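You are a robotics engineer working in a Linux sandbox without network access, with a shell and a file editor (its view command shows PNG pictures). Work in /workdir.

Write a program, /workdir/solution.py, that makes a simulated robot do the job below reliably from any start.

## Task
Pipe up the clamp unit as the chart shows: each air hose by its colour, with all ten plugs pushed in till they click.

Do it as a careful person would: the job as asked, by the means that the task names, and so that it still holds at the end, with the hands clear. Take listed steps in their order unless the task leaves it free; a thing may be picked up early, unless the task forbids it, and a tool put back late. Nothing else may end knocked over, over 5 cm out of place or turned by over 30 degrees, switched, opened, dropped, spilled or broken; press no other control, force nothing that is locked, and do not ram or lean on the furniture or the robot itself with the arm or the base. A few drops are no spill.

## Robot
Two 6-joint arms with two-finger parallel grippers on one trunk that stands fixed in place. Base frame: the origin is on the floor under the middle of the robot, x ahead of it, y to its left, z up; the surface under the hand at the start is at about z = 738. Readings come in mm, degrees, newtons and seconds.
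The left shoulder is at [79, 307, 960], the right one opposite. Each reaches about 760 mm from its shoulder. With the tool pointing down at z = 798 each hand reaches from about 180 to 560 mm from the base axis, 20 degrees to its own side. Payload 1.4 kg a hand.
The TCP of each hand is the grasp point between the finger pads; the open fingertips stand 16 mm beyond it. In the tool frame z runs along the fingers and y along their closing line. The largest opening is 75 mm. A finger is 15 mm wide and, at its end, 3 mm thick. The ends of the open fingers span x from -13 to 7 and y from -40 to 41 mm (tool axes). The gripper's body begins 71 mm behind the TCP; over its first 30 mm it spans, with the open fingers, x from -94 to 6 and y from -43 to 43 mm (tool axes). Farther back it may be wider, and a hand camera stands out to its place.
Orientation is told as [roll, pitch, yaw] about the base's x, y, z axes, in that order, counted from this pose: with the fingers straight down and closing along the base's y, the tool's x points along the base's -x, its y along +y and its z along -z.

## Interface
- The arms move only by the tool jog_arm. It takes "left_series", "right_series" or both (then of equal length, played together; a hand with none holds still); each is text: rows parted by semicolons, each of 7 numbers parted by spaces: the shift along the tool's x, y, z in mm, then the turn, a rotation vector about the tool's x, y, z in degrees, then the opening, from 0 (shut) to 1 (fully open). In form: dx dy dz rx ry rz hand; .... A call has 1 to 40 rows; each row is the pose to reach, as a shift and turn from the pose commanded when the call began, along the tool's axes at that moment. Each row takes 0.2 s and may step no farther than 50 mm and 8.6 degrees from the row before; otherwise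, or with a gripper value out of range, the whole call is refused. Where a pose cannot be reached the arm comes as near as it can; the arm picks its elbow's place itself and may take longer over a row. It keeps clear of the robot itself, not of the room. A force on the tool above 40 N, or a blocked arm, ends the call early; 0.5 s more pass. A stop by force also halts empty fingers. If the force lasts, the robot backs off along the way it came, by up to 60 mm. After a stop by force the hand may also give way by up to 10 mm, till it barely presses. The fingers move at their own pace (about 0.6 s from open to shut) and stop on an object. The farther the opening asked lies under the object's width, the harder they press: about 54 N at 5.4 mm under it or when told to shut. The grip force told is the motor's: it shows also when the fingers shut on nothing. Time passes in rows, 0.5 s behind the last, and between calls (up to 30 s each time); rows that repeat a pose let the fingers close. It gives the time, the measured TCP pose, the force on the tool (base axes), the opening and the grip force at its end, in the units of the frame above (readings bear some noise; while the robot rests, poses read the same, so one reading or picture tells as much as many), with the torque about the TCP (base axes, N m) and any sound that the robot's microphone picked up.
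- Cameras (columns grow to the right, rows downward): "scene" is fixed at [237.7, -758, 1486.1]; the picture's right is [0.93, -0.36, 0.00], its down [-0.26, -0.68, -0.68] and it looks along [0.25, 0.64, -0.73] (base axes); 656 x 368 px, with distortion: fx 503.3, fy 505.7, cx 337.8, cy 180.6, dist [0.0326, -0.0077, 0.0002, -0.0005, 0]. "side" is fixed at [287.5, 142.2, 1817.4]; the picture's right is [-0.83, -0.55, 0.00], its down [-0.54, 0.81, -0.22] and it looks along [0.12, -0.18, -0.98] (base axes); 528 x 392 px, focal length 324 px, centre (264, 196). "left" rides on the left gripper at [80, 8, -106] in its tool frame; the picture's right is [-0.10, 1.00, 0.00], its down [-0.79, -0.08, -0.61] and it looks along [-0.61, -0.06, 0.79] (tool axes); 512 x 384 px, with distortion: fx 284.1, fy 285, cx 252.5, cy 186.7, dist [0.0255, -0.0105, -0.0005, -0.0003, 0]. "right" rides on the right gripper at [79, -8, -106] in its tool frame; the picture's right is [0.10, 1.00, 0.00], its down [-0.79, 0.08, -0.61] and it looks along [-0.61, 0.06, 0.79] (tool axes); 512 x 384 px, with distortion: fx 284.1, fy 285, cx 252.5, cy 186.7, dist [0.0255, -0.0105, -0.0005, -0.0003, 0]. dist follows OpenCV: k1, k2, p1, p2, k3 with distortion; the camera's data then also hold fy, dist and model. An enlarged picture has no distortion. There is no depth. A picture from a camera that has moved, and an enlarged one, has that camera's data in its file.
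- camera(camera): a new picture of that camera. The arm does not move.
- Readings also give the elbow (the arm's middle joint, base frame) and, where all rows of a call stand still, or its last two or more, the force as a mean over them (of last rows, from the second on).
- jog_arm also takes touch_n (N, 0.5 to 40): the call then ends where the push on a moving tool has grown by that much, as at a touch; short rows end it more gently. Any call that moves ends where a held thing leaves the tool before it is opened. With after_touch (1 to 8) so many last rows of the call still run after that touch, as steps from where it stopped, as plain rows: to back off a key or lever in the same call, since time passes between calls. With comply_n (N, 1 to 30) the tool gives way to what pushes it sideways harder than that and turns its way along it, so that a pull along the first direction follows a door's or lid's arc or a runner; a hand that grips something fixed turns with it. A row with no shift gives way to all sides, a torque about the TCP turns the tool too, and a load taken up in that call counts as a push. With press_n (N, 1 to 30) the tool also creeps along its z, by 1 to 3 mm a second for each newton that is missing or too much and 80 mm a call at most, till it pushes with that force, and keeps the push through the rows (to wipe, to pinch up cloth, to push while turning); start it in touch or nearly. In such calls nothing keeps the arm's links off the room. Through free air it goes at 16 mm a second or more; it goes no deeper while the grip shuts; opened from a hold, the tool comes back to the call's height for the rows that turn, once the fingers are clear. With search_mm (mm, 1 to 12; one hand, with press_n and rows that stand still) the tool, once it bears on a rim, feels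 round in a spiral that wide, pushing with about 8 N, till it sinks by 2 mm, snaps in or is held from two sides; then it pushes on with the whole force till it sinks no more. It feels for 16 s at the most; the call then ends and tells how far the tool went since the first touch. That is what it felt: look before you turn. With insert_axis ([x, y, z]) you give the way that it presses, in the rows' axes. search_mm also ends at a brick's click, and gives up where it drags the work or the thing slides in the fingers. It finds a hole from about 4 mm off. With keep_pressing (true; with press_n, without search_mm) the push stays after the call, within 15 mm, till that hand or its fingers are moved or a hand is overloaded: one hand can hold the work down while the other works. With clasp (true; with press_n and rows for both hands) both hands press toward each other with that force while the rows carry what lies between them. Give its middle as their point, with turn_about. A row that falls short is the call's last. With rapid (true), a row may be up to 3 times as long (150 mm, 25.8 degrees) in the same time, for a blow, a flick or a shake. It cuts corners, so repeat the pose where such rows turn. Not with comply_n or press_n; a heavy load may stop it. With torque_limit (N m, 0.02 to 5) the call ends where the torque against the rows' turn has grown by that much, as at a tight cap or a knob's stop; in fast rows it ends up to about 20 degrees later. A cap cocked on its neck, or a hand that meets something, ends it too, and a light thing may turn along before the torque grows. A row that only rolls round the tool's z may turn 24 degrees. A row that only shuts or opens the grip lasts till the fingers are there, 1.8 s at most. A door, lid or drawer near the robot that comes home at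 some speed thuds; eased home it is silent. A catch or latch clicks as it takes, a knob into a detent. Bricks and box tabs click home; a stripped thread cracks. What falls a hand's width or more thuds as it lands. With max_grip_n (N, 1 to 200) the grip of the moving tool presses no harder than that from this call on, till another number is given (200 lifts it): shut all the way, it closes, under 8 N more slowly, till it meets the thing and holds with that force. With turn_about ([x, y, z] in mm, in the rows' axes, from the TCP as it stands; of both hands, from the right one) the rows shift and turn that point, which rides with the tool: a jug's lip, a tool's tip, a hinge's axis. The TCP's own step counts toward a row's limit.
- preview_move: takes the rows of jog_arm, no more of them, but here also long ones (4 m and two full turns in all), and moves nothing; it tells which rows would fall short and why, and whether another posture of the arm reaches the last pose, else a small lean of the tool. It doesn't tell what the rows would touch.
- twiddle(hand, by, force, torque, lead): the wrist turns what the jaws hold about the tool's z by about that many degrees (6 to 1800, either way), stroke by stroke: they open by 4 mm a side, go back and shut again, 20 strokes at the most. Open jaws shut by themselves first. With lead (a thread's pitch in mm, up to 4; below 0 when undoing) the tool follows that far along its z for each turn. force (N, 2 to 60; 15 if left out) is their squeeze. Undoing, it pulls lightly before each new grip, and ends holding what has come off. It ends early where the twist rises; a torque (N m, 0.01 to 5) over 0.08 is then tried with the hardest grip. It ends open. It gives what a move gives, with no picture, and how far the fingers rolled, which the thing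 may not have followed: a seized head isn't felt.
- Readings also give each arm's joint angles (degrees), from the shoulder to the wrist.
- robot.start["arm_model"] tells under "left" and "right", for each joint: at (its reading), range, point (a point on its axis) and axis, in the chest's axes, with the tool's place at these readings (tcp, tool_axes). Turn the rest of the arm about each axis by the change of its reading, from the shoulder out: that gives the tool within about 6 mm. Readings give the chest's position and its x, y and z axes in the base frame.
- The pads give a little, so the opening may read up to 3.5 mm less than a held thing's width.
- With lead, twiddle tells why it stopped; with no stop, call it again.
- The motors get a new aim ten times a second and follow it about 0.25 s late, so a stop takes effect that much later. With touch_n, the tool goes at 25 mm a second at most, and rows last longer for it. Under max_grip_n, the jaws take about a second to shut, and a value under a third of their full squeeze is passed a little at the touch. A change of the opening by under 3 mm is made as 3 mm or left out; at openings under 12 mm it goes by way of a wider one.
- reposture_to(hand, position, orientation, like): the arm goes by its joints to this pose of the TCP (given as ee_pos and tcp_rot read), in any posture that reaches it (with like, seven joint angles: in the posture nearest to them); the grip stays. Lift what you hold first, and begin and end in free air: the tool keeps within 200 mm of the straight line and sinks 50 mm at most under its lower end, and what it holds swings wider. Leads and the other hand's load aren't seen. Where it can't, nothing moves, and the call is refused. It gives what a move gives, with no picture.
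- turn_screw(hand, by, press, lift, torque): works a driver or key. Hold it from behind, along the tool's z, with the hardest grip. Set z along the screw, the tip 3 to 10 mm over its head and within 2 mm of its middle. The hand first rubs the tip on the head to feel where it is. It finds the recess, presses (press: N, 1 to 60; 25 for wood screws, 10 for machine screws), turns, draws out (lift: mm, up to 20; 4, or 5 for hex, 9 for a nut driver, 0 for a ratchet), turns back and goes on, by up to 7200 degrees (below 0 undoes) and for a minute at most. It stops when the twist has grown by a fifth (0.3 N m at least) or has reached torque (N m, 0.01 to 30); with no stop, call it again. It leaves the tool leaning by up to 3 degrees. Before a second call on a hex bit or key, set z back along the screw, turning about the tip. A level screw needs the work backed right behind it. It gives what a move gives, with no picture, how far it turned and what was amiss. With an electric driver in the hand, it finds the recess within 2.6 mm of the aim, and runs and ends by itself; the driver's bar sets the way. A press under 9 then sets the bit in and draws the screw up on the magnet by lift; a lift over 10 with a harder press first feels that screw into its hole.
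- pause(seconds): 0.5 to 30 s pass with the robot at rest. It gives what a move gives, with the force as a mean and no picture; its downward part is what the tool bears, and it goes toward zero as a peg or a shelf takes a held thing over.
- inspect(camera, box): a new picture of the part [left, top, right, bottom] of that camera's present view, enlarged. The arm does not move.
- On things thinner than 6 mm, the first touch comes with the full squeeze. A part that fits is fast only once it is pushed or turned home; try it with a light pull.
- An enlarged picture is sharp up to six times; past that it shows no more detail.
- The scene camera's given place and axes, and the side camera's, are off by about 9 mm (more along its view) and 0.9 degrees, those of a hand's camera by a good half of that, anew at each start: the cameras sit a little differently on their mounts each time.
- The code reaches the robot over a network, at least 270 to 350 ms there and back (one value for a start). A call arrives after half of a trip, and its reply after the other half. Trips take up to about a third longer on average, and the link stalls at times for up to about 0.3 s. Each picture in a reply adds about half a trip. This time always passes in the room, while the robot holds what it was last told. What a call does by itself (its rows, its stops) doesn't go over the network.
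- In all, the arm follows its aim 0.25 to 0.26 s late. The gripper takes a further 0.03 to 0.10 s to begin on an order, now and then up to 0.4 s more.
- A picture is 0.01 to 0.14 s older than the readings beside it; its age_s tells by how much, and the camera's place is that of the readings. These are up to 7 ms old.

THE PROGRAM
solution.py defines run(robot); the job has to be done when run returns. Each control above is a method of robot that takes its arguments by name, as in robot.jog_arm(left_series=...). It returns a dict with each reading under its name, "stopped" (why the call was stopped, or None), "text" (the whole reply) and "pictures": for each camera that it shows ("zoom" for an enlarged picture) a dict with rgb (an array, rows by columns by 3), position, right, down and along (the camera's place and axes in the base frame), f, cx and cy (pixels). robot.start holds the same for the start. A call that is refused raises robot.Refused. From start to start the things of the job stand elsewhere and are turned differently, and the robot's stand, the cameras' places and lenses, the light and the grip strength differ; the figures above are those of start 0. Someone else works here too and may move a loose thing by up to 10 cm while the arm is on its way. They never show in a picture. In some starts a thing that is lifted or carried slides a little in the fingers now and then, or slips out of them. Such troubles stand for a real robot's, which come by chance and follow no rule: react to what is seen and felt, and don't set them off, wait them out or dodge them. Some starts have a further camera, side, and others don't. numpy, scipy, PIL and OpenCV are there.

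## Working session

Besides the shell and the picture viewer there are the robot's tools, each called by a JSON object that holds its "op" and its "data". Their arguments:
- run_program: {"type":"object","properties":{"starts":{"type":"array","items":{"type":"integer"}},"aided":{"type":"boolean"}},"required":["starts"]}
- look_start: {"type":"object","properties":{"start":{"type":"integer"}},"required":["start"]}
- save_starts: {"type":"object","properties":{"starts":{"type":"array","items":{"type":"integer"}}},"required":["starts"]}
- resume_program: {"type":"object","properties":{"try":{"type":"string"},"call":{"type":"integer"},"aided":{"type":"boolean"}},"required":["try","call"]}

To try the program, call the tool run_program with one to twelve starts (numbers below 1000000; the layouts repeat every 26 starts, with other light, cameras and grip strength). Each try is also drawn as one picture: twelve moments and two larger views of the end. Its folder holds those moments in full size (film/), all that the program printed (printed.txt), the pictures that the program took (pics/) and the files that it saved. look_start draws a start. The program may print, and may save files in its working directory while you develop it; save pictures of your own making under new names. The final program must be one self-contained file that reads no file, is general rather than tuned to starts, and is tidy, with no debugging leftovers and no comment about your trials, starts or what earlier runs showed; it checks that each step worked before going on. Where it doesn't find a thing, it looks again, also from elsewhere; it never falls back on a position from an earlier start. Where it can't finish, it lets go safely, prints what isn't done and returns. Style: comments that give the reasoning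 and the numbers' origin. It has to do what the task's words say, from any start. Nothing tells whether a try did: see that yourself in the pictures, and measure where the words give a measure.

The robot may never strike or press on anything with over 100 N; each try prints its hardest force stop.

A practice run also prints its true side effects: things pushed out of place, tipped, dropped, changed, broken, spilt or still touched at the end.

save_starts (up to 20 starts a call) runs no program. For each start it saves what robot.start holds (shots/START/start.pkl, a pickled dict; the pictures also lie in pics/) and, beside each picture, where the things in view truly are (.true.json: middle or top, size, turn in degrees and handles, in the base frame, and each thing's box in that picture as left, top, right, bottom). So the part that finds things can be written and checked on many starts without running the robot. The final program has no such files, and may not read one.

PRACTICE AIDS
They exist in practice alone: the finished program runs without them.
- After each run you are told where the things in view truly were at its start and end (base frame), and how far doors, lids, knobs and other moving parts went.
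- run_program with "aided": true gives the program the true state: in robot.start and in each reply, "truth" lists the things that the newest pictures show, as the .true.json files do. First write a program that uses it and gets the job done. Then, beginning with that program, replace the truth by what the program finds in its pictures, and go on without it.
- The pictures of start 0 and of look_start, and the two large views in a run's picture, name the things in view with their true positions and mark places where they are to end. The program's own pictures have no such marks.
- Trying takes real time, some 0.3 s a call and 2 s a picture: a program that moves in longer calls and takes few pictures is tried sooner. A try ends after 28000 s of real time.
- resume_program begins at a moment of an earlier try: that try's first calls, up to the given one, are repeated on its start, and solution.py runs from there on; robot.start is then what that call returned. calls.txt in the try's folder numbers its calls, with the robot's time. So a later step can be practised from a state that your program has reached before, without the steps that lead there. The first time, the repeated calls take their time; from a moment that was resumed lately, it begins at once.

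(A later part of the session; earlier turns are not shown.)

```bash
cd /workdir; ls; wc -l src/*; cat src/h_job.py
```

```text
build.py
dev
mont.py
pics
runs
shots
solution.py
src
start0
v
    94 src/a_head.py
    69 src/b_kin.py
   183 src/c_view.py
   278 src/d_plug.py
   212 src/e_arm.py
   274 src/f_world.py
   229 src/g_plan.py
   605 src/h_job.py
  1944 total
# ---------------------------------------------------------------------------
# The job.
# ---------------------------------------------------------------------------
PARKED = np.array([-12.0, -25, 112, 65, 90, 0])     # folded up over the arm's own corner of the deck
LOOKOUTS = np.array([(190, -170, 10), (190, 170, 10), (190, 0, 10), (120, 330, 10), (120, -330, 10), (0, 0, 10)], float)


def is_parked(arm):
    return abs(arm.q - PARKED).max() < 5


class Job:
    def __init__(self, robot):
        self.robot, self.sounds = robot, set()
        self.arms = [Arm(robot, side, self.sounds) for side in ("left", "right")]
        self.watchers = []                          # the fixed cameras, once posed in the unit's frame
        self.loose = {colour: [] for colour in CHART}
        self.curves = {}                            # of the hoses whose two ends are known
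        self.burdens = {}                           # for each lying hose, those that lie on it
        self.seated = set()
        self.shifted = []                           # the hoses that were moved since a plug last went in
        self.setbacks = []                          # arm, place and side of what has gone wrong

    # ----- Moving about -----

    def ends(self, colour):
        return [seated_plug(colour, port) for port in CHART[colour] if port in self.seated] + self.loose[colour]

    def anchor(self, colour):
        """A port in which this hose already sits, or None."""
        return next((port for port in CHART[colour] if port in self.seated), None)

    def obstacles(self, arm, target=None):
        """All that the arm should keep clear of, but for the plug that it is after or is setting in."""
        hard, own, strangers = [], [], []
        for colour in CHART:
            ends, curve = self.ends(colour), self.curves.get(colour, np.zeros((0, 3)))
            soft = own if target is not None and target.colour == colour else strangers
            for plug in ends:
                if plug not in self.loose[colour]:  # next to a seated plug the hose hardly gives way
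                    hard += [plug_balls(plug), as_balls(plug.at(HOSE_END + np.array([8, 18])), HOSE_RADIUS)]
                elif plug is not target:
                    soft.append(plug_balls(plug))
            if not self.anchor(colour):             # a lying hose sags between its plugs, or can be pressed down
                soft.append(as_balls(np.c_[curve[:, :2], np.maximum(curve[:, 2] - 5, HOSE_RADIUS)], HOSE_RADIUS))
            elif soft is own:
                curve = curve if target in ends else hose_curve(ends[0], target)
                soft.append(as_balls(curve[norm(curve - target.p) > 60], HOSE_RADIUS))
            else:                                   # the top of an arch is known to about 15 mm only
                soft.append(np.c_[curve, np.interp(curve[:, 2], (70, 170), (HOSE_RADIUS + 1, 15))])
        return Obstacles(arm, self.arms[arm is self.arms[0]], hard, own, strangers, self.setbacks)

    def go(self, arm, q, load=None, extra_cost=None, pace=1.0):
        if is_parked(arm):
            arm.resync()                            # a stop of the other arm may have reset this one's command
        path = self.obstacles(arm).path(arm.q, q, max(arm.opening, arm.width), load, extra_cost)
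        if not arm.move(path, pace):
            raise Trouble("the %s arm was stopped on its way" % arm.side)

    def park(self, arm):
        if not is_parked(arm):
            self.go(arm, PARKED)

    # ----- Finding the unit -----

    def pose_watchers(self):
        """Pose the fixed cameras on the unit's marks. The first also tells the arms roughly where the unit is."""
        for name in ("scene", "side"):
            if name not in self.robot.start["pictures"]:
                continue
            camera = Camera(self.robot, name)
            whole = camera.photo()
            posed = find_unit(whole, Calibration.MIDDLE[2])
            if posed is None:
                continue
            if not self.watchers:
                for arm in self.arms:
                    arm.model.place_unit(whole, posed)
            camera.p, camera.R = posed.p, posed.R
            posed = (sight_marks(camera.photo(np.array([30, 0, BLOCK_TOP]), 380), 5) or [posed])[0]
            camera.p, camera.R = posed.p, posed.R
            self.watchers.append(camera)

    def search_unit(self, arm):
        """Look for the unit from high up: first where it is thought to be, then all over the table."""
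        model = arm.model
        places = [np.array([30, -60 * arm.sign, BLOCK_TOP]), np.array([30, -170 * arm.sign, BLOCK_TOP])]
        places += [model.to_unit(model.MIDDLE + [x, -arm.sign * y, 0]) for y in (0, 250, -200) for x in (50, -70)]
        for place in places:
            q, sight = viewpoints(self.obstacles(arm), place, (340, 400, 460))
            if len(q) == 0:
                continue
            cost = angle_between(sight, -UP) + 0.2 * abs(q - arm.q).max(1) - 4 * count_marks(arm, q)
            with contextlib.suppress(Trouble):
                self.go(arm, q[cost.argmin()])
            view = arm.photo()
            in_base = view.moved(model.origin + model.axes @ view.p, model.axes @ view.R)
            posed = find_unit(in_base, model.MIDDLE[2])
            sighting = posed and sight_marks(posed, 4)
            if sighting:
                for each in self.arms:
                    if each is arm or not (self.watchers or each.model.sightings):
                        each.model.place_unit(in_base, posed)
                model.add(arm.q, *sighting)
                return True
        return False

    def calibrate(self, arm):
        """View the unit from postures as unlike as can be, which tells the joints' errors apart."""
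        if not self.search_unit(arm):
            return
        obstacles = self.obstacles(arm)
        options = np.vstack([viewpoints(obstacles, np.array([20, y, BLOCK_TOP]), (240, 310))[0] for y in (-100, 0, 100)])
        options = options[(obstacles.gaps(options, 10.0)[0] > 50) & (count_marks(arm, options) >= 9)]
        chosen = [arm.q]
        for _ in range(min(8, len(options))):
            apart = norm((options[:, None] - chosen) * [1.5, 1.5, 1.5, 1, 1, 0.6]).min(1)
            chosen.append(options[apart.argmax()])
        del chosen[0]
        while chosen:
            with contextlib.suppress(Trouble):      # wherever the arm has got to, the view is of use
                self.go(arm, chosen.pop(int(np.argmin(abs(np.array(chosen) - arm.q).max(1)))))
            sighting = sight_marks(arm.photo(), 20)
            if sighting:
                arm.model.add(arm.q, *sighting)

    def prepare(self):
        for arm in self.arms:
            arm.opening = 0                         # shut fingers hide least of the picture
            self.park(arm)
        self.pose_watchers()
        for arm in sorted(self.arms, key=lambda arm: arm.sign * arm.model.origin[1]):
            self.calibrate(arm)
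            self.park(arm)
        self.workers = [arm for arm in self.arms if len(arm.model.sightings) >= 4]

    # ----- Finding the plugs -----

    def missing(self, colours):
        return [colour for colour in colours if len(self.ends(colour)) < 2]

    def note(self, plug):
        """Keep the best fits of this colour, one for each place."""
        if any(norm(plug.p - seated_plug(plug.colour, port).p) < 16 for port in self.seated):
            return
        kept = []
        for each in sorted(self.loose[plug.colour] + [plug], key=lambda each: -each.score):
            if all(norm(each.p - better.p) > 40 for better in kept):
                kept.append(each)
        self.loose[plug.colour] = kept[:2 - len(self.seated & set(CHART[plug.colour]))]

    def scan(self, eye, colours, place, span):
        """Spot plugs round this place, and measure each in an enlarged picture of its own."""
        wide = eye.photo(place, span)
        for colour in colours:
            for rough in spot_plugs(wide, colour, 5)[:3]:
                known = [plug.p for plug in self.ends(colour) if plug.score > 0.72 or plug not in self.loose[colour]]
                if rough.score < 0.5 or any(norm(np.cross(p - wide.p, unit(rough.p - wide.p))) < 14 for p in known):
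                    continue
                view = eye.photo(rough.p, 80)
                for guess in spot_plugs(view, colour, 2)[:1]:
                    plug = fine_fit(view, [guess], resting)
                    if plug.score > 0.52:
                        self.note(plug)

    def doubtful(self, colours):
        return [colour for colour in colours
                if self.missing([colour]) or any(plug.score < 0.6 for plug in self.loose[colour])]

    def survey(self, wanted):
        """Bring plugs and hoses up to date by the fixed cameras. The hands help to look for the wanted colours."""
        for arm in self.arms:
            self.park(arm)
        for colour in CHART:
            before, self.loose[colour] = self.loose[colour], []
            for plug in before:
                fits = (refit(watcher.photo(plug.p, 80), plug, resting) for watcher in self.watchers)
                found = next((fit for fit in fits if fit.score > 0.55), None)
                if found or colour not in wanted:   # if it is not seen, it may just be hidden
                    self.note(found or Plug(colour, plug.p, plug.R, 0.5))
        for place, watcher in itertools.product(LOOKOUTS[:5], self.watchers):
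            if self.doubtful(CHART):
                self.scan(watcher, self.doubtful(CHART), place, 300)
        for colour in self.missing(wanted):         # a plug that slipped may stand in its port without being home
            for port, watcher in itertools.product(set(CHART[colour]) - self.seated, self.watchers):
                standing = refit(watcher.photo(port_top(port), 120), seated_plug(colour, port), resting)
                if standing.score > 0.7:
                    self.note(standing)
        self.search(wanted)
        self.curves = {colour: hose_curve(*self.ends(colour)) for colour in CHART if not self.missing([colour])}
        lying = [colour for colour in CHART if len(self.loose[colour]) == 2]
        self.burdens = {colour: [] for colour in CHART}
        if lying and self.watchers:
            view = self.watchers[0].photo(np.vstack([self.curves[colour] for colour in lying]), 100)
            self.curves.update({colour: trace_hose(view, colour, self.curves[colour]) for colour in lying})
            for lower, upper in itertools.permutations(lying, 2):
                if lies_under(view, lower, *((*self.loose[each], self.curves[each]) for each in (lower, upper))):
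                    self.burdens[lower].append(upper)

    def search(self, colours):
        """Look for missing plugs with the hand cameras, from a new place each time."""
        used, known = [np.zeros(3)], [plug.at(150) * [1, 1, 0] for colour in self.missing(colours)
                                      for plug in self.ends(colour)]
        places = LOOKOUTS[np.argsort(norm(LOOKOUTS - [150, 0, 0] - known[0]))] if known else LOOKOUTS
        for place in [*places, *places[:3]]:
            if not self.missing(colours):
                break
            for arm in sorted(self.workers, key=lambda arm: norm(arm.model.shoulder() - place)):
                self.park(self.arms[arm is self.arms[0]])
                q, sight = viewpoints(self.obstacles(arm), place, (300, 380))
                if len(q):
                    eyes = arm.model.camera(q)[0]
                    repeat = np.maximum(0, 200 - norm(eyes[:, None] - used).min(1))
                    k = (abs(angle_between(sight, -UP) - 30) + 0.2 * abs(q - arm.q).max(1) + 0.4 * repeat).argmin()
                    used.append(eyes[k])
                    arm.opening = 0
                    self.go(arm, q[k])
                    self.scan(arm, self.doubtful(colours), place, 330)
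                    break

    # ----- Taking a plug -----

    def holds(self, arm, colour, port):
        """The ways to hold a plug, each with the cost of setting it into this port."""
        obstacles = self.obstacles(arm, seated_plug(colour, port))
        # A hose that begins at the manifold leaves its free end within reach.
        cost = 100 * (port == CHART[colour][0] and not self.anchor(colour))
        return [(ideal_hold(colour, slant), cost + best_side(obstacles, ideal_hold(colour, slant), port)[1] + abs(slant - 56) / 2)
                for slant in SLANTS]

    def grasps(self, colour):
        for arm, port in itertools.product(self.workers, sorted(set(CHART[colour]) - self.seated)):
            holds = self.holds(arm, colour, port)
            yield from (Grasp(self.obstacles(arm, plug), plug, holds, port) for plug in self.loose[colour])

    def shifts(self, colour, aside=False):
        """Ways to lay the hose where a plug is easy to take, or else just aside."""
        plug, anchor = self.loose[colour][0], self.anchor(colour)
        port = next(port for port in CHART[colour][::-1] if port != anchor)
        places, axes, crowded = lanes(self.obstacles(self.workers[0], plug), anchor)
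        costs = np.min([ease_of_taking(self.obstacles(arm, plug).without_own(), self.holds(arm, colour, port), places, axes, crowded)
                        for arm in self.workers], 0)
        if aside:
            costs = np.minimum(costs, crowded + places[:, 0] / 4) + 2 * crowded
        best = np.argsort(costs)[:200]
        places, axes, costs = places[best], axes[best], costs[best]
        if not anchor:                              # the end that is not held comes to lie less exactly
            places, axes, costs = np.r_[places, places + SPAN * axes], np.r_[axes, -axes], np.r_[costs, costs + 30]
        for arm, plug in itertools.product(self.workers, self.loose[colour]):
            yield Shift(self.obstacles(arm, plug), plug, places, axes, costs)

    def rakes(self, colour):
        if len(self.loose[colour]) == 2:
            others = [self.curves[each] for each in CHART if each != colour and len(self.loose[each]) == 2]
            yield from (Rake(self.obstacles(arm, self.loose[colour][0]).without_own(), colour, self.curves[colour], others) for arm in self.workers)

    def options(self, colour):
        """Kinds of step that get on with this hose: for each a cost, and the steps, which are planned only if need be."""
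        def shifting(each):
            return 60 + 120 * len(self.burdens[each]) + 60 * self.shifted.count(each)

        yield 250 * len(self.burdens[colour]), self.grasps(colour)
        yield shifting(colour), self.shifts(colour)
        yield shifting(colour) + 90, self.rakes(colour)
        for upper in self.burdens[colour]:
            yield shifting(upper) + 20, self.shifts(upper, aside=True)
< truncated lines 287-339 >
...  arm.opening = grasp.opening
        for _ in range(3):
            self.go(arm, grasp.above)
            self.look_closely(arm, plug)
            grasp = Grasp(self.obstacles(arm, plug), plug, grasp.holds, grasp.port, arm.q)
            if grasp.cost > IMPOSSIBLE:
                raise Trouble("the %s plug cannot be taken as it lies" % plug.colour)
            arm.opening = grasp.opening
            if abs(grasp.above - arm.q).max() < 12 and norm(arm.model.tool(grasp.above)[0] - arm.pose()[0]) < 14:
                break
        arm.move([grasp.q + 0.4 * (grasp.above - grasp.q)], 0.15)
        return grasp

    def take(self, grasp):
        """Steer the fingers round the plug, or round the hose behind it, by eye, and shut them."""
        arm, plug, axes = grasp.arm, grasp.plug, grasp.arm.model.tool(grasp.q)[1]
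        pinch = grip_height(grasp.hold) > NECK
        # The depth between the pads matters most; across them, the fingers centre the plug.
        gauges = block_diag((axes @ grasp.hold.R).T / np.c_[[1.2, 2.5, 2.0 + 2 * pinch]], np.eye(3) / 3)
        for tries in range(7):
            self.look_closely(arm, plug)
            p, R = arm.pose()
            if lies_flat(plug):
                plug.R = frame_round(plug.axis * [1, 1, 0], plug.R[:, 0])
            miss = np.r_[plug.at(grip_height(grasp.hold)) - p - R @ grasp.spot, turn_vector(axes @ R.T)]
            if abs(gauges[:3] @ miss).max() < 1 + (tries / 4) ** 2:
                break
            if norm(miss[:3]) > 35 or tries == 6:
                raise Trouble("the fingers do not get round the %s plug" % plug.colour)
            arm.steer(grasp.spot, miss, gauges)
        # Fingers that stand on the table have to follow it down as they shut. A hose is not to be crushed.
        lead = push_lead(arm, arm.q, GRIP_POINT, -1.5 * UP) * (grasp.grounded or pinch and lies_flat(plug))
        arm.grip(0, lead, max_grip_n=20 if pinch else 200)
        self.loose[plug.colour].remove(plug)
        self.curves.pop(plug.colour, None)

    def peeling(self, arm, q, hold):
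        """Postures on the arc that peels a lying hose off the table, from q on up until it hangs free."""
        obstacles = self.obstacles(arm)
        p, R = arm.model.tool(q)
        along = unit(R @ hold.axis * [1, 1, 0])
        return [obstacles.nearly(p + ahead * along + height * UP, R) for ahead, height in ((5, 80), (45, 190), (110, 300))]

    def lay_down(self, arm, q, hold):
        """Bring the held end of a hose down to this posture, so that the hose comes to lie straight."""
        if self.anchor(hold.colour):
            p, R = arm.model.tool(q)
            way = [self.obstacles(arm).nearly(p + 50 * UP, R)]
        else:
            way = self.peeling(arm, q, hold)[::-1]
        self.go(arm, way[0], plug_balls(hold), functools.partial(self.strain, hold), 0.4)
        arm.move([*way[1:], q], 0.3)

    def raise_hose(self, arm, hold):
        """Lift what has been taken. A loose hose is lifted clear of all others."""
        self.loose[hold.colour] = []
        if self.anchor(hold.colour):
            self.lift(arm, 50)
        elif not arm.move(self.peeling(arm, arm.q, hold), 0.35):
            raise Trouble("the %s arm was stopped while it lifted the %s hose" % (arm.side, hold.colour))

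    def strain(self, hold, places, axes):
        """A cost for tool poses on the way, which keeps a begun hose slack and a hanging one clear of the unit."""
        ends, directions = places + axes @ hold.at(HOSE_END + 30), axes @ hold.axis
        cost, anchor = 30 * np.minimum(0, directions[..., 2]) ** 2, self.anchor(hold.colour)
        if anchor:
            return cost + np.maximum(0, norm(ends - seated_plug(hold.colour, anchor).at(HOSE_END + 30)) - 180) ** 2 / 50
        hanging = ends + 90 * unit(directions * [1, 1, 0])
        return cost + (np.maximum(0, 120 - hanging[..., 0]) ** 2 + np.maximum(0, 260 - hanging[..., 2]) ** 2) / 500

    def lift(self, arm, height):
        """Raise the hand straight up. Gives how far it rose: held fast, it pulls with a newton for some 6 mm."""
        p, R = arm.pose()
        q = arm.model.joints(p + height * UP, R)
        if not in_range(q, 1):                      # at the end of its reach the shoulder alone has to do
            q = arm.q + np.eye(6)[1] * height / arm.sweeps(GRIP_POINT)[1, 2]
        arm.move([q], 0.25)
        return arm.pose()[0][2] - p[2]

    def check_hold(self, arm, held, ahead=0.0):
        """Measure the plug in the fingers. The picture also shows that many mm ahead of its tip."""
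        def prior(p, axis):
            return np.concatenate([(p - held.p) / [4, 2, 4], (axis - held.axis) / [0.2, 0.04, 0.2]], -1)

        if not 12 < arm.width < 19:
            raise Trouble("the fingers do not hold the %s plug: they are %.1f mm apart" % (held.colour, arm.width))
        view = arm.photo(held.out_of(*arm.pose()).at(-4 - ahead / 2), 48 + ahead)
        found = refit(view.moved(arm.model.camera_place, arm.model.camera_axes), held, prior)
        # A fit much worse than the last one means that a hose hangs in front of the camera.
        return (found if found.score > min(0.55, held.score - 0.1) else held), view

    # ----- Setting it in -----

    def carry(self, arm, held, port):
        """Bring the held plug over the port. Gives the side on which the hand lies."""
        obstacles = self.obstacles(arm, seated_plug(held.colour, port))
        far_end = next(name for name in CHART[held.colour] if name != port)
        p, R = arm.pose()
        plug = held.out_of(p, R)
        untwisted = turn(unit(np.cross(plug.axis, UP)) * angle_between(plug.axis, UP)) @ -R[:, 2] * [1, 1, 0]
        side, cost = best_side(obstacles, held, port, untwisted if far_end in self.seated else None)
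        if cost > IMPOSSIBLE or ((FINGER_CORNERS - held.p) @ held.axis).min() < COLLAR:
            raise Trouble("the %s plug cannot be set in as it is held" % held.colour)
        goal = seated_plug(held.colour, port).p
        over = arm.model.joints(*tool_for(held, goal + 50 * UP, UP, side))
        strain = functools.partial(self.strain, held)
        if far_end in self.seated:
            self.go(arm, over, plug_balls(held), strain, 0.4)
            return side
        # The hose hangs the way its plug leans, which sets the free end down behind its own port.
        outward = heading(np.interp(PORTS[far_end][1], (-235, -135, 135, 235), (-40, -35, 35, 40)))
        leaning = turn(35 * np.cross(UP, outward))
        high, low = (obstacles.nearly(*tool_for(held, goal + height * UP + 40 * outward, leaning @ UP, leaning @ side))
                     for height in (230, 130))
        self.go(arm, high, plug_balls(held), strain, 0.45)
        self.go(arm, low, plug_balls(held), pace=0.3)
        self.go(arm, over, plug_balls(held), pace=0.4)
        return side

    def sight_port(self, arm, held, port):
        """Measure plug and port in one picture. Gives the hold, and the way from the tip to the port's mouth."""
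        gap = held.out_of(*arm.pose()).at(TIP)[2] - PORT_TOP
        held, view = self.check_hold(arm, held, max(gap + 14, 4))
        mouth, found = find_port(view, port_top(port))
        return held, (mouth if found > 0.35 else port_top(port)) - held.out_of(*arm.pose()).at(TIP)

    def aim(self, arm, held, port, offset):
        """Steer the arc on which the shoulder lowers the tip through the port's mouth, with the plug upright.

        Gives the hold, and the shoulder's turn that puts the tip 3 mm deep."""
        for tries in range(9):
            held, miss = self.sight_port(arm, held, port)
            miss = np.r_[miss + offset, np.degrees(np.cross(arm.pose()[1] @ held.axis, UP))]
            fall = arm.sweeps(held.at(TIP))[1]
            off_arc = np.eye(6) - np.outer(fall / fall[2], np.eye(6)[2])
            gauges = np.vstack([off_arc[:2] / 0.6, off_arc[3:5] / 1.5, np.eye(6)[2] / 5])
            errors = norm((gauges[:4] @ miss).reshape(2, 2)) / [1, 1.3]
            if errors.max() < 1 + (tries / 6) ** 2 and -20 < miss[2] < -1:
                return held, (miss[2] - 3) / fall[2]
            if tries > 2 and norm(miss[:3] + 6 * UP) > 14:
                break
            arm.steer(held.at(TIP), miss + 6 * fall / fall[2], gauges)
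        raise Trouble("something keeps the %s plug from port %s" % (held.colour, port))

    def enter(self, arm, held, port, side):
        """Set the nipple into the port. One joint alone lowers it, whose arc friction cannot bend."""
        held = self.check_hold(arm, held)[0]
        for ahead, aside in ((0, 0), (0, 0), (1.3, 0), (-1.3, 0), (0, 1), (0, -1), (2.5, 0), (-2.5, 0)):
            hover = arm.model.joints(*tool_for(held, port_top(port) + (9 - TIP) * UP, UP, side))
            if not in_range(hover, 0.5) or abs(hover - arm.q).max() > 30:
                raise Trouble("the %s plug has turned too far in the fingers" % held.colour)
            arm.move([hover], 0.15)
            held, drop = self.aim(arm, held, port, ahead * side + aside * np.cross(UP, side) - 0.7 * UP)
            arm.creep(np.eye(6)[1] * drop, free=False)
            self.press(arm, held, 4)
            held, miss = self.sight_port(arm, held, port)
            if miss[2] > 2 and norm(miss[:2]) < 4:
                return held
        raise Trouble("the %s plug did not find port %s" % (held.colour, port))

    def press(self, arm, held, force):
        """Bear down on the plug with this force, as straight as the room allows."""
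        for askance in np.linspace(0, 0.2, 9):
            lead, room = bear_down(arm, arm.q, held, force, askance)
            if room > 3:
                break
        excess = overreach(arm, arm.q, arm.q + lead)
        if excess > 1.35 or room < -2:
            return False
        if excess < 1:
            return arm.play(arm.spaced([arm.q + lead], 0.4) + 3 * [arm.q + lead])
        return arm.play(arm.spaced([arm.q + lead, arm.q + 0.8 * lead / excess]))     # a jab, too short to count as blocked

    def push(self, arm, held, port):
        """Push ever harder until the plug snaps in, then ease off so that the arm does not spring."""
        for force in (8, 12, 16, 19, 22, 25, 28, 31, 34):
            if "snap" in self.sounds or not self.press(arm, held, force):
                break
        for share in (0.35, 0.1, 0):
            self.press(arm, held, share * force)
        if "snap" not in self.sounds:
            raise Trouble("the %s plug did not click in port %s" % (held.colour, port))

    def set_in(self, arm, held, port):
        """Take the held plug to its port and push it home, from another side if need be."""
        held = self.check_hold(arm, held)[0]
        self.raise_hose(arm, held)
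        for _ in range(3):
            held = self.check_hold(arm, held)[0]
            side = self.carry(arm, held, port)
            self.sounds.discard("snap")
            try:
                held = self.enter(arm, held, port, side)
                self.push(arm, held, port)
            except Trouble as trouble:
                print(trouble)
                home = norm(held.out_of(*arm.pose()).at(COLLAR) - port_top(port)) < 5
                if self.lift(arm, 30) > 8 or not home:          # else it sits fast, and the click went unheard
                    self.setbacks.append((arm, port_top(port), side))
                    self.lift(arm, 25)
                    continue
            self.seated.add(port)
            return
        raise Trouble("the %s plug does not go into port %s" % (held.colour, port))

    def relay(self, arm, hold, q):
        """Lift a pinched hose and lay it down afresh."""
        self.raise_hose(arm, hold)
        if arm.width < 1.5:
            raise Trouble("the fingers have lost the %s hose" % hold.colour)
        self.lay_down(arm, q, hold)

    def let_go(self, arm):
        arm.grip(max(arm.opening, arm.width + 15))
        p, R = arm.pose()
        ways = unit(np.array([-R[:, 2] + 0.3 * UP, way_out(R), UP]))
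        q = arm.model.joints(p + 45 * ways, np.tile(R, (3, 1, 1)))
        cost = self.obstacles(arm).unease(q, OPENING) + [0, 10, 40]
        if np.isfinite(cost.min()):
            arm.move([q[cost.argmin()]], 0.3)

    def handle(self, grasp, then):
        """Take a hose and do something with it. If that fails, lay it down where it was."""
        arm = grasp.arm
        attempt = arm, grasp.place, grasp.side
        try:
            grasp = self.approach(grasp)
            self.take(grasp)
            then(arm, grasp.hold)
        except Trouble:
            self.setbacks.append(attempt)
            if arm.opening == 0 and arm.width > 1.5 and norm(arm.pose()[0] - grasp.place) > 60:
                self.lay_down(arm, grasp.q + 0.1 * (grasp.above - grasp.q), grasp.hold)
            raise
        finally:
            self.let_go(arm)

    def step(self, option):
        if isinstance(option, Grasp):
            print("taking the %s hose to port %s with the %s arm" % (option.colour, option.port, option.arm.side))
            self.handle(option, functools.partial(self.set_in, port=option.port))
            self.shifted = []
        elif isinstance(option, Shift):
            print("shifting the %s hose with the %s arm" % (option.colour, option.arm.side))
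            self.shifted.append(option.colour)
            self.handle(option.grasp, functools.partial(self.relay, q=option.q))
        else:
            print("drawing the %s hose nearer with the %s arm" % (option.colour, option.arm.side))
            self.setbacks.append((option.arm, option.place, option.side))   # counts if the hose stays put
            self.fetch(option)

    def work(self):
        """Look, choose and act, until all plugs are in or sixteen rounds in a row have seated none."""
        self.prepare()
        wanted, idle = list(CHART), 0
        while len(self.seated) < len(PORTS) and idle < 16:
            before = len(self.seated)
            try:
                self.survey(wanted)
                option = self.choose()
                wanted = [option.colour] if option else list(CHART)
                if option is None:
                    idle += 3
                    raise Trouble("no plug is found within reach")
                self.step(option)
            except Trouble as trouble:
                print(trouble)
            idle = 0 if len(self.seated) > before else idle + 1

    def finish(self):
        for arm in self.arms:
            try:
                self.park(arm)
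            except Trouble as trouble:
                print(trouble)
        left = ["%s into %s" % (colour, port) for colour in CHART for port in CHART[colour] if port not in self.seated]
        print("not done: " + ", ".join(left) if left else "all ten plugs have clicked in")


def run(robot):
    job = Job(robot)
    try:
        job.work()
    except Trouble as trouble:
        print(trouble)
    finally:
        job.finish()
```

```bash
cd /workdir; cat src/g_plan.py
```

```text
# ---------------------------------------------------------------------------
# Ways to take a plug and to set it into a port.
# ---------------------------------------------------------------------------
SLANTS = (50, 54, 58, 62)       # between fingers and plug; at 58 the camera sees the plug square on
SKEWS = (0, 14, -14, 28, -28)   # with more, the hexagon would wedge between the pads by its corners
OPENING = 32.0                  # 7 mm to spare on each side of a plug
IMPOSSIBLE = 900.0              # a cost
GRIP_POINT = np.array([-3.0, 0, 11.5])              # where a plug's axis passes between the pads
FINGER_CORNERS = np.array([[-6, 0, 16.3], [7, 0, 16.3]])
GRIP_HEIGHT = 2.5               # on the plug; it keeps the fingertips 3.5 mm off the port when the plug is home
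PINCH_HEIGHT = HOSE_END + 13    # a hose is pinched where its plug still holds it off the table
SPAN = 332.0                    # from plug to plug of a lying hose
LANDING = 220.0                 # from a port to where the free end of its hose comes down


def ideal_hold(colour, slant, height=GRIP_HEIGHT):
    """A plug in the tool frame: across the fingers' ends, its nipple on the camera's side."""
    angle = np.radians(slant)
    axis = np.array([-np.sin(angle), 0, -np.cos(angle)])
    return Plug(colour, GRIP_POINT - height * axis, frame_round(axis, -UP))


def tool_for(held, p, axis, towards):
    """The tool pose that puts the held plug at p with this axis, the hand lying in the given direction."""
    R = frame_round(axis, towards) @ frame_round(held.axis, -UP).T
    return p - R @ held.p, R


def heading(degrees):
    return apply(about(2, np.radians(degrees)), [1.0, 0, 0])


def way_out(R):
    """The direction in which open fingers leave a plug: back and up, but not sideways."""
    return unit(UP - R[..., 2, 1:2] * R[..., 1] - R[..., 2])


def lies_flat(plug):
    return abs(plug.axis[2]) < 0.15 and plug.p[2] < FLAT_RADIUS + 3


def grip_height(hold):
    return (GRIP_POINT - hold.p) @ hold.axis


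class Reach:
    """The open hand set round each of many plugs, or round one from many sides, for this hold.

    Coming askew adds to the arm's reach: the fingers then turn the plug as they shut."""

    def __init__(self, obstacles, hold, places, axes, sides, skew):
        radius = CORNER_RADIUS if grip_height(hold) < NECK else HOSE_RADIUS
        self.opening = OPENING + 2 * (radius - CORNER_RADIUS) + 0.4 * abs(skew)
        R = tool_for(hold, places, apply(turn(skew * sides), axes), sides)[1]
        spots = places + grip_height(hold) * axes
        p = spots - R @ GRIP_POINT
        # A hand that leans sideways meets the table with its lower finger. That finger then
        # comes up to 4 mm nearer to the plug; beyond this the hand has to stop short.
        corners = np.vstack([FINGER_CORNERS + [0, side * (self.opening / 2 + 2.5), 0] for side in (-1, 1)])
        sunk, lean = np.maximum(0, 0.7 - p[:, 2] - (R[:, 2] @ corners.T).min(1)), R[:, 2, 1]
        aside = np.clip(sunk * lean / (lean ** 2 + 0.01), -4, 4)
        self.short = (sunk - aside * lean) / np.maximum(sides[:, 2], 0.1)
        p += aside[:, None] * R[..., 1] + self.short[:, None] * sides
        p[self.short > 3.5] = np.nan
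        self.spots, self.grounded = apply(np.swapaxes(R, 1, 2), spots - p), sunk > 0
        self.q, self.above = (obstacles.arm.model.joints(p + back * way_out(R), R) for back in (0, 40))
        self.cost = obstacles.unease(self.q, self.opening) + (skew / 6) ** 2 + aside ** 2 / 2 + 10 * self.short ** 2
        good = self.cost < IMPOSSIBLE
        between = np.array([(x, y, z) for x, z in ((4, 14), (-5, 14), (-16, 6), (-30, -6))
                            for y in np.linspace(-0.5, 0.5, 8) * self.opening])
        caught = ball_distance(p[good, None] + between @ np.swapaxes(R[good], 1, 2), obstacles.strangers)
        self.cost[good] += 0.5 * obstacles.unease(self.above[good], self.opening) + 30 * np.clip(2 - caught.min(1), 0, 6)
        self.cost[~good] = np.inf


class Grasp:
    """The best way for one arm to take a loose plug, in one of the given holds, each with its own cost."""

    def __init__(self, obstacles, plug, holds, port=None, near=None):
        self.arm, self.plug, self.holds, self.port, self.cost = obstacles.arm, plug, holds, port, np.inf
        self.colour, self.place = plug.colour, np.r_[plug.p[:2], FLAT_RADIUS] if lies_flat(plug) else plug.p
        axis = unit(plug.axis * [1, 1, 0]) if lies_flat(plug) else plug.axis
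        roll = np.arange(0, 360, 5.0)
        sides = heading(roll) @ frame_round(axis, plug.R[:, 0]).T
        side_costs = (obstacles.bad_luck(self.place, sides) + 10 * (1 - sides[:, 2])
                      + 3 * np.sin(np.radians(6 * roll)) ** 2)          # the pads meet flats or corners squarely
        for skew, (hold, hold_cost) in itertools.product(SKEWS, holds):
            if side_costs.min() + hold_cost + (skew / 6) ** 2 > min(self.cost, IMPOSSIBLE):
                continue
            reach = Reach(obstacles, hold, self.place, axis, sides, skew)
            cost = reach.cost + side_costs + hold_cost
            if near is not None:
                cost += 0.3 * np.nan_to_num(abs(reach.q - near).max(1))
            k = cost.argmin()
            if cost[k] < self.cost:
                self.cost, self.side, self.hold, self.opening = cost[k], sides[k], hold, reach.opening
                self.q, self.above, self.spot, self.grounded = reach.q[k], reach.above[k], reach.spots[k], reach.grounded[k]


def lanes(obstacles, anchor):
    """Places and axes for a plug whose hose is laid down afresh, with a cost for lying near other hoses.

    anchor is the port in which the hose's other end sits, or None."""
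    if anchor:
        outward = heading(np.arange(-55, 56, 5.0))
        places = port_top(anchor) * [1, 1, 0] + LANDING * outward + 24 * UP
        axes, length = unit(UP - outward), 30
    else:
        x, y, angle, end = grid(range(140, 320, 12), range(-310, 430, 24), range(-30, 31, 10), (-90, 90))
        places, axes, length = np.c_[x, y, np.full(len(x), FLAT_RADIUS)], heading(angle + end), SPAN
        far = places + SPAN * axes                  # between the unit and the chart, and 40 mm from the table's edge
        keep = (abs(far[:, 0] - 228) < 92) & (abs(far[:, 1] - 55) < 366)
        places, axes = places[keep], axes[keep]
    line = places[:, None] + np.arange(TIP, length - TIP, 15)[:, None] * axes[:, None]
    return places, axes, (np.clip(22 - ball_distance(line, obstacles.strangers), 0, 22) ** 2).sum(1) / 40


def ease_of_taking(obstacles, holds, places, axes, costs):
    """Adds to each lane's cost that of taking the plug from there. Lanes that cannot be among the best are left out."""
    hold, hold_cost = min(holds[2:], key=lambda each: each[1])
    totals = np.full(len(costs), np.inf)
    for skew, roll in itertools.product(SKEWS, (0, 10, -10)):
        rows = np.flatnonzero(costs + hold_cost + (skew / 6) ** 2 < np.minimum(totals, min(totals.min() + 40, IMPOSSIBLE)))
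        if len(rows):
            sides = apply(turn(roll * axes[rows]), frame_round(axes[rows], UP)[..., 0])
            reach = Reach(obstacles, hold, places[rows], axes[rows], sides, skew)
            # The plug will lie some 10 mm off, so the elbow should keep some reach in store.
            stretch = np.maximum(0, 55 - np.nan_to_num(reach.q[:, 2])) ** 2 / 20
            totals[rows] = np.minimum(totals[rows], costs[rows] + hold_cost + reach.cost + stretch)
    return totals


class Shift:
    """The best way for one arm to pinch a hose behind this plug, and to lay it down in one of the lanes."""

    def __init__(self, obstacles, plug, places, axes, costs):
        pinches = [(ideal_hold(plug.colour, slant, PINCH_HEIGHT), abs(slant - 90) / 3) for slant in (90, 105, 75, 120)]
        self.grasp = Grasp(obstacles, plug, pinches)
        self.arm, self.colour, self.cost = obstacles.arm, plug.colour, np.inf
        if self.grasp.cost > IMPOSSIBLE:
            return
        self.grasp.holds = [(self.grasp.hold, 0)]
        for roll in (0, 15, -15, 30, -30, 40, -40):
            sides = apply(turn(roll * axes), frame_round(axes, UP)[..., 0])
            q = self.arm.model.joints(*tool_for(self.grasp.hold, places + (4 + abs(roll) / 8) * UP, axes, sides))
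            cost = self.grasp.cost + costs + obstacles.without_own().unease(q, OPENING) / 2 + abs(roll) / 5
            if cost.min() < self.cost:
                self.cost, self.q = cost.min(), q[cost.argmin()]


class Rake:
    """The best way for one arm to draw a far hose nearer, with its shut fingertips set down behind it.

    Drawn by its middle, the hose trails its plugs, which then point away from the robot, as suits the hand."""

    def __init__(self, obstacles, colour, curve, other_curves):
        self.arm, self.colour, self.cost = obstacles.arm, colour, np.inf
        for k in range(2, len(curve) - 2, 3):
            across = unit(np.cross(UP, curve[k + 2] - curve[k - 2]))
            way = unit(-np.sign(across[0]) * across - [1, 0, 0])
            start = curve[k] * [1, 1, 0] - 16 * way
            length = min((start[0] - 165) / -way[0], 220)               # nearer, the ports would be in the hand's way
            if length < 40 or curve[k, 2] > 25:
                continue
            steps = np.arange(0, length, 4)
            met = steps[ball_distance(start + np.outer(steps, way), as_balls(other_curves, 0)) < 12]
            if len(met) and met[0] > 70:                                # stop short of the next hose if that helps
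                length, met = met[0] - 25, []
            stroke = start + np.outer(np.linspace(0, length, 8), way)
            q = self.postures(obstacles, np.vstack([start + 35 * UP + 10 * way, stroke, stroke[-1] + 45 * UP]))
            if q is None:
                continue
            cost = (obstacles.unease(q, 0.0).mean() / 2 + (k - len(curve) // 2) ** 2 / 8 + 150 * (len(met) > 0)
                    + 1500 / length + obstacles.bad_luck(start, way))
            if cost < self.cost:
                self.cost, self.place, self.side, self.q = cost, start, way, q

    def postures(self, obstacles, places):
        """For each place of the fingertips the steepest hand that reaches it, its flat side towards the hose."""
        model = self.arm.model
        out = unit((places - model.shoulder()) * [1, 1, 0])[:, None]
        pitch = np.radians(np.arange(0, 58, 0.25))[:, None]
        options = []
        for flip in (1, -1):
            R = frame_round(np.sin(pitch) * out - np.cos(pitch) * UP, flip * np.cross(UP, out))
            q = model.joints(places[:, None] + 4.4 * UP - 13 * R[..., 2], R)
            merit = np.where(in_range(q, 4), np.minimum(q[..., 2], 45) - 10 * pitch[:, 0], -np.inf)
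            if np.isfinite(merit.max(1)).all():
                options.append(q[np.arange(len(q)), merit.argmax(1)])
        return min(options, key=lambda q: obstacles.unease(q, 0.0).sum(), default=None)


def push_lead(arm, q, point, force):
    """How far the command has to lead the joints for this point of the tool to push with this force."""
    return levers(arm.sign, q, point) @ (arm.model.axes @ force) / 1000 / STIFFNESS


def bear_down(arm, q, held, force, askance=0.0):
    """The lead that pushes the held plug down, and by the share askance away from the robot.

    The command then lies far beyond the hand, and the robot has to accept that pose, too: so its room is told."""
    lead = push_lead(arm, q, held.at(COLLAR), force * (askance * arm.model.axes[0] - UP))
    lead += arm.lead(np.clip(lead, -1, 1))
    return lead, np.min([self_clearance(arm, q + share * lead, 17.0) for share in (0.4, 0.7, 1)], 0)


def overreach(arm, q, command):
    """Over 1 where the robot, after half a second, takes the arm for blocked: at 205 mm or 28 degrees of lead."""
    return np.maximum(norm(forward(arm.sign, command)[0] - forward(arm.sign, q)[0]) / 205, abs(command - q).max(-1) / 28)


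def best_side(obstacles, held, port, likes=None):
    """From which side the hand best sets this plug into the port, and at what cost."""
    arm = obstacles.arm
    sides = heading(np.arange(0, 360, 4.0))
    p, R = tool_for(held, seated_plug(held.colour, port).p, UP, sides)
    q = arm.model.joints(p, R)
    cost = obstacles.unease(q, OPENING) + 0.3 * obstacles.unease(arm.model.joints(p + 40 * UP, R), OPENING)
    valid = cost < IMPOSSIBLE
    q = q[valid]
    lead, room = bear_down(arm, q, held, 28)        # a plug takes up to 25 N
    cost[valid] += (300 * np.maximum(0, 4 - bear_down(arm, q, held, 28, 0.15)[1]) + 2 * np.maximum(0, 10 - room)
                    + 100 * np.maximum(0, overreach(arm, q, q + lead) - 1) ** 2)
    cost += obstacles.bad_luck(port_top(port), sides)
    if likes is not None:
        cost += (angle_between(sides, likes) / 30) ** 2
    return sides[cost.argmin()], cost.min()
```

```bash
cd /workdir; cat src/f_world.py
```

```text
# ---------------------------------------------------------------------------
# What stands in the way, and paths round it.
# ---------------------------------------------------------------------------
# Boxes in the unit's frame, as lowest and highest corner.
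FIXTURES = np.array([
    [[-95, -405, -300], [700, 1500, 0]],            # the tables
    [[-50, -295, 0], [118, 295, PLATE_TOP]],
    [[-40, -146, 0], [20, 146, BLOCK_TOP]],         # manifold and its coils
    [[54, -58, 0], [108, 58, BLOCK_TOP]],           # regulator
    [[42, 118, 0], [95, 280, BLOCK_TOP]],           # clamp cylinder
    [[42, -280, 0], [95, -118, BLOCK_TOP]],         # feed cylinder
    [[-900, -1200, -300], [700, -590, 110]],        # the lathe to the right: bed
    [[300, -1200, -300], [900, -490, 420]],         # and headstock
    [[55, 475, 0], [300, 900, 55]],                 # parts on the table to the left
    [[300, 560, 0], [700, 1100, 300]],              # and their chart
], float)
CHART_FOOT, CHART_NORMAL, CHART_HALF_WIDTH, CHART_HEIGHT = 345.0, unit([-0.83, 0, 0.56]), 225.0, 265.0
# The robot's own deck and trunk, in the base frame.
OWN_BODY = np.array([[[-300, -427, 792], [150, 427, 851]], [[-300, -100, 792], [-15, 100, 1600]]], float)
BODY_GAP = 14.0                                     # the robot refuses to come nearer to itself


def hand_balls(opening):
    """Balls (x, y, z, radius) that fill the hand, in the tool frame; carved from pictures of it.

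    A finger is a triangular plate, whose long back edge runs beside the hose of a held plug."""
    balls = [(-44, 0, -115, 30), (-74, 0, -104, 17), (-82, 0, -80, 12), (-6, 0, -80, 12),
             (15, 0, -123, 8), (45, 0, -123, 8)]
    for side in (-1, 1):
        balls += [(x, side * (opening / 2 + r - 1.5), z, r) for x, z, r in (
            (-3, -30, 10), (2, -5, 6.5), (4, 13, 3), (-3.5, 13, 3), (-12.5, 6, 3.5), (-22, -2.5, 5),
            (-32, -13, 6.5), (-43, -24.5, 8), (-56, -36.5, 10), (-71, -49, 11.5), (-83, -60, 13))]
        balls += [(x, side * 31, z, 12) for x, z in ((-6, -62), (-44, -62), (-6, -82), (-82, -80))]
    return np.array(balls, float)


def box_distance(points, boxes):
    outside = np.maximum(boxes[..., 0, :] - points, points - boxes[..., 1, :])
    return norm(np.maximum(outside, 0)) + np.minimum(outside.max(-1), 0)


def ball_distance(points, balls):
    """From each point to the nearest of the balls."""
    if len(balls) == 0:
        return np.full(points.shape[:-1], 1e3)
    flat, centres = points.reshape(-1, 3).astype(np.float32), balls[:, :3].astype(np.float32)
    squares = (flat ** 2).sum(1)[:, None] - 2 * flat @ centres.T + (centres ** 2).sum(1)
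    return (np.sqrt(np.maximum(squares, 0)) - balls[:, 3].astype(np.float32)).min(1).reshape(points.shape[:-1])


def as_balls(points, radius):
    points = np.reshape(points, (-1, 3))
    return np.c_[points, np.full(len(points), radius)]


def arm_balls(arm, q, opening):
    """Centres (base frame) and radii of balls that fill the arm from the elbow on."""
    p, R, points, axes = forward(arm.sign, q)
    elbow, wrist, knuckle = (points[..., i, :] for i in (2, 3, 4))
    camera = arm.model.camera_place - 13 * arm.model.camera_axes[:, 2]
    hand = np.vstack([hand_balls(opening), [*camera, 17]])
    links = [(knuckle, 36), (knuckle - 58 * arm.sign * axes[..., 4, :], 40), (wrist, 48), (elbow, 55)]
    links += [(wrist + k * (elbow - wrist), 45) for k in (0.25, 0.5, 0.75)]
    centres = np.concatenate([p[..., None, :] + hand[:, :3] @ np.swapaxes(R, -1, -2),
                              np.stack([centre for centre, _ in links], -2)], -2)
    return centres, np.r_[hand[:, 3], [radius for _, radius in links]]


def self_clearance(arm, q, opening=30.0):
    """How far a commanded posture is from those that the robot refuses, in mm; 3 mm count as a degree."""
    centres, radii = arm_balls(arm, q, opening)
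    post = np.hypot(centres[..., 0] - BASE_AXIS[0], abs(centres[..., 1]) + BASE_AXIS[1]) - 45
    post = np.maximum(post, centres[..., 2] - 1010)
    body = (np.minimum(box_distance(centres[..., None, :], OWN_BODY).min(-1), post) - radii).min(-1) - BODY_GAP
    return np.minimum(body, 3 * np.minimum(q - JOINT_LOW, JOINT_HIGH - q).min(-1))


def fixture_distance(points):
    chart = np.maximum((points - [CHART_FOOT, 0, 0]) @ CHART_NORMAL,
                       np.maximum(abs(points[..., 1]) - CHART_HALF_WIDTH, points[..., 2] - CHART_HEIGHT))
    boxes = box_distance(points.astype(np.float32)[..., None, :], FIXTURES.astype(np.float32)).min(-1)
    return np.minimum(boxes, chart)


class Obstacles:
    """The surroundings of one arm. Hard things must be kept clear of; soft ones (hoses) should be."""

    def __init__(self, arm, other, hard, own, strangers, setbacks):
        self.arm, self.setbacks = arm, setbacks
        centres, radii = arm_balls(other, other.q, FULL_OPENING)
        upper_arm = np.linspace(*forward(other.sign, other.q)[2][1:3], 4)
        self.hard = np.vstack([as_balls([port_top(name) - 9 * UP for name in PORTS], 11),
                               as_balls(KNOB - 14 * UP, 18),
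                               np.c_[arm.model.to_unit(centres), radii + 30][radii > 8],
                               as_balls(arm.model.to_unit(np.vstack([upper_arm, centres[radii < 5]])), 60), *hard])
        self.strangers = np.vstack([np.zeros((0, 4)), *strangers])      # the hoses other than the one in hand
        self.soft = np.vstack([self.strangers, *own])

    def without_own(self):
        """The same, once the hose in hand has been lifted away."""
        then = copy.copy(self)
        then.soft = self.strangers
        return then

    def ball_gaps(self, q, opening, load=None):
        """For each posture and each ball of the arm: the gaps to hard things, to soft things and to the table.

        load holds further balls in the tool frame."""
        model = self.arm.model
        centres, radii = arm_balls(self.arm, q + model.joint_error(q), opening)
        centres = model.to_unit(centres)
        if load is not None:
            p, R = model.tool(q)
            centres = np.concatenate([centres, p[..., None, :] + load[:, :3] @ np.swapaxes(R, -1, -2)], -2)
            radii = np.r_[radii, load[:, 3]]
        hard = np.minimum(fixture_distance(centres), ball_distance(centres, self.hard)) - radii
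        return hard, ball_distance(centres, self.soft) - radii, centres[..., 2] - radii

    def gaps(self, q, opening, load=None):
        return [gap.min(-1) for gap in self.ball_gaps(q, opening, load)[:2]]

    def unease(self, q, opening):
        """A cost for working in each posture: from tight room, a hidden plug and joints near their stops."""
        cost = np.full(len(q), np.inf)
        valid = in_range(q, 2.5)
        q = q[valid]
        sight = as_balls(np.linspace(self.arm.model.camera_place, 0, 9)[1:-1], 0)
        hard, soft, height = self.ball_gaps(q, opening, sight)
        in_sight = np.minimum(hard, soft)[:, -len(sight):].min(1)
        hard, soft, height = (each[:, :-len(sight)] for each in (hard, soft, height))
        firmness = np.interp(height, (20, 80), (15, 3))                     # only a hose in the air can give way
        bulk = np.interp(arm_balls(self.arm, q[:1], opening)[1], (5, 12), (0.1, 1))     # the fingertips are steered by eye
        own = self_clearance(self.arm, q, opening)
        stops = np.minimum(q - JOINT_LOW - [0, 0, 22, 0, 0, 0], JOINT_HIGH - q)    # the elbow is straight at 14
        cost[valid] = ((np.maximum(0, 10 - hard) ** 2 @ bulk) / 8 + 1e3 * np.maximum(0, -hard.min(1))
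                       + np.clip(3 - soft, 0, 20).sum(1) + (firmness * np.clip(-soft, 0, 30)).max(1)
                       + 3 * np.clip(7 - in_sight, 0, 12)
                       + (np.maximum(0, 12 - stops) ** 2).sum(1) / 5
                       + np.maximum(0, 25 - own) ** 2 / 20 + 1e3 * np.maximum(0, 5 - own))
        return cost

    def nearly(self, p, R):
        """An easy posture in free air that comes near this pose."""
        noise = np.random.default_rng(0).normal(size=(600, 6)) * np.linspace(0, 1.5, 600)[:, None]
        q = self.arm.model.joints(p + 30 * noise[:, :3], turn(10 * noise[:, 3:]) @ R)
        cost = self.unease(q, OPENING) + 5 * norm(noise) ** 2
        if cost.min() > IMPOSSIBLE:
            raise Trouble("no room for the %s arm to lift the hose" % self.arm.side)
        return q[cost.argmin()]

    def bad_luck(self, place, sides):
        """A cost for coming at a place from these sides, if that has gone wrong before."""
        return sum(20 + 40 * np.exp(-(angle_between(sides, side) / 20) ** 2)
                   for arm, where, side in self.setbacks if arm is self.arm and norm(where - place) < 25)

    def path(self, start, goal, opening, load=None, extra_cost=None):
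        """Joint waypoints from start to goal, the straight way bent at two places as needed."""
        arm, rng = self.arm, np.random.default_rng(0)
        ends = np.array([start, goal])
        end_hard, end_soft = self.gaps(ends, opening, load)
        end_self = self_clearance(arm, ends, opening)
        p, R = arm.model.tool(np.linspace(start, goal, 4))
        blend = np.stack([np.interp(np.linspace(0, 3, 25), range(4), row) for row in np.eye(4)], 1)

        def judge(bends):
            corners = np.concatenate([np.broadcast_to(start, (len(bends), 1, 6)), bends,
                                      np.broadcast_to(goal, (len(bends), 1, 6))], 1)
            q = blend @ corners
            hard, soft = self.gaps(q, opening, load)
            own = self_clearance(arm, q, opening)
            places, axes = arm.model.tool(q)
            steps = norm(np.diff(places, axis=1)) + 1.5 * abs(np.diff(q, axis=1)).max(-1)
            # Friction takes the hand up to 20 mm off its path, so that much room is wanted.
            crowding = (np.maximum(0, 28 - hard) ** 2 / 25 + np.maximum(0, 22 - soft) ** 2 / 60
                        + np.maximum(0, 18 - own) ** 2 / 20)
            if extra_cost is not None:
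                crowding = crowding + extra_cost(places, axes)
            cost = (steps * (1 + (crowding[:, 1:] + crowding[:, :-1]) / 2)).sum(1)
            breach = (np.maximum(0, min(8, end_hard.min() - 1) - hard.min(1))
                      + np.maximum(0, min(4, end_self.min() - 1) - own.min(1)))
            return cost + 1e4 * (breach > 0) + 1e3 * breach, breach, cost / steps.sum(1).clip(1)

        straight = np.linspace(start, goal, 4)[1:3]
        _, breach, excess = judge(straight[None])
        if breach[0] == 0 and excess[0] < 1.2:
            return [goal]
        seeds = [straight] + [arm.model.joints(p[pair] + lift * UP, R[pair])
                              for lift in (0, 40, 90, 150) for pair in ([1, 2], [0, 3], [0, 2], [1, 3])]
        bends = np.array([seed for seed in seeds if np.isfinite(seed).all()])
        for scatter in (14, 10, 7, 5, 3):
            best = bends[np.argsort(judge(bends)[0])[:5]]
            noise = rng.normal(size=(9, *best.shape)) * 0.6 + rng.normal(size=(9, len(best), 1, 6)) * 0.8
            bends = np.concatenate([best, *(best + scatter * noise * [0.6, 0.7, 0.9, 1.3, 1.3, 1.3])])
        cost, breach, _ = judge(bends)
        if breach[cost.argmin()] > 0:
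            raise Trouble("no free way for the %s arm" % arm.side)
        return [*bends[cost.argmin()], goal]


def in_range(q, margin):
    return np.all((q > JOINT_LOW + margin) & (q < JOINT_HIGH - margin), -1)


def viewpoints(obstacles, target, distances):
    """Free postures with the target in the part of the picture above the fingers, and their sight lines."""
    model = obstacles.arm.model
    roll, pitch, yaw, distance = grid(range(-45, 46, 15), range(-60, 46, 15), range(-180, 180, 20), distances)
    R = Rotation.from_euler("xyz", np.c_[roll, pitch, yaw], degrees=True).as_matrix() @ TOOL_DOWN
    sight = R @ model.camera_axes @ unit([0, -0.35, 1])
    q = model.joints(target - distance[:, None] * sight - R @ model.camera_place, R)
    keep = in_range(q, 5) & (sight[:, 2] < -0.3)
    q, sight = q[keep], sight[keep]
    hard, soft = obstacles.gaps(q, 10.0)
    keep = (hard > 30) & (soft > 15) & (self_clearance(obstacles.arm, q) > 14)
    return q[keep], sight[keep]


def count_marks(arm, q):
    """How many of the unit's marks the hand camera would see well from each posture."""
    marks = np.array([centre for centre, _ in LABELS] + [port_top(name) for name in PORTS])
    p, R = arm.model.camera(q)
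    sight = unit(marks - p[:, None])
    local = sight @ R
    right, down = np.moveaxis(local[..., :2] / np.maximum(local[..., 2:], 0.01), -1, 0)
    clear_of_hand = down < np.minimum(0.3, 1.3 * abs(right) - 0.25)
    return np.sum((abs(right) < 0.78) & (down > -0.55) & clear_of_hand & (sight[..., 2] < -0.55), 1)


def hose_curve(a, b):
    """Points along the hose between two plugs: a Bezier curve of the hose's length."""
    t = np.linspace(0, 1, 41)[:, None]
    handle = np.linspace(10, 300, 30)[:, None, None]
    curves = (a.at(HOSE_END) * (1 + 2 * t) * (1 - t) ** 2 + b.at(HOSE_END) * (3 - 2 * t) * t ** 2
              + 3 * handle * t * (1 - t) * (a.axis * (1 - t) + b.axis * t))
    curves[..., 2] = np.maximum(curves[..., 2], HOSE_RADIUS)
    return curves[abs(norm(np.diff(curves, axis=1)).sum(1) - HOSE_LENGTH).argmin()]


def trace_hose(view, colour, curve):
    """Shift the points of a guessed curve sideways onto the smoothest line of the hose's colour."""
    offsets = np.arange(-60, 61, 2.0)
    points = curve[:, None] + offsets[:, None] * unit(np.cross(UP, np.gradient(curve, axis=0)))[:, None]
    pixels = view.project(points)
    gain = lookup(blur(tint(view, colour), 1), pixels) * view.shows(pixels) - abs(offsets) / 600
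    bends = (offsets[:, None] - offsets) ** 2 / 80
    total, links = -offsets ** 2 / 20, []
    for row in gain[1:]:
        links.append((total - bends).argmax(1))
        total = (total - bends).max(1) + row
    chosen = [(total - offsets ** 2 / 20).argmax()]
    for link in links[::-1]:
        chosen.append(link[chosen[-1]])
    return points[np.arange(len(curve)), chosen[::-1]]


def lies_under(view, colour, hose, other):
    """Whether a hose loses its colour where the other crosses it. Each is given by its two plugs and its curve."""
    def middle_line(a, b, curve, start):
        corners = np.vstack([a.at(np.linspace(start, HOSE_END, 6)), curve, b.at(np.linspace(HOSE_END, start, 6))])
        return view.project(np.linspace(corners[:-1], corners[1:], 8).reshape(-1, 3))

    line, across = middle_line(*hose, BODY + 3), middle_line(*other, TIP)
    crossing = line[norm(line[:, None] - across).min(1) < 2 * view.f / norm(hose[0].p - view.p)]
    return len(crossing) > 0 and np.percentile(lookup(tint(view, colour), crossing), 30) < 0.5


def plug_balls(plug):
    return np.c_[plug.at(np.array([-21, -6, 1, 8, 20])), [4, 9, 9, 9, 5]]


def seated_plug(colour, port):
    return Plug(colour, port_top(port) - COLLAR * UP, np.eye(3))
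```

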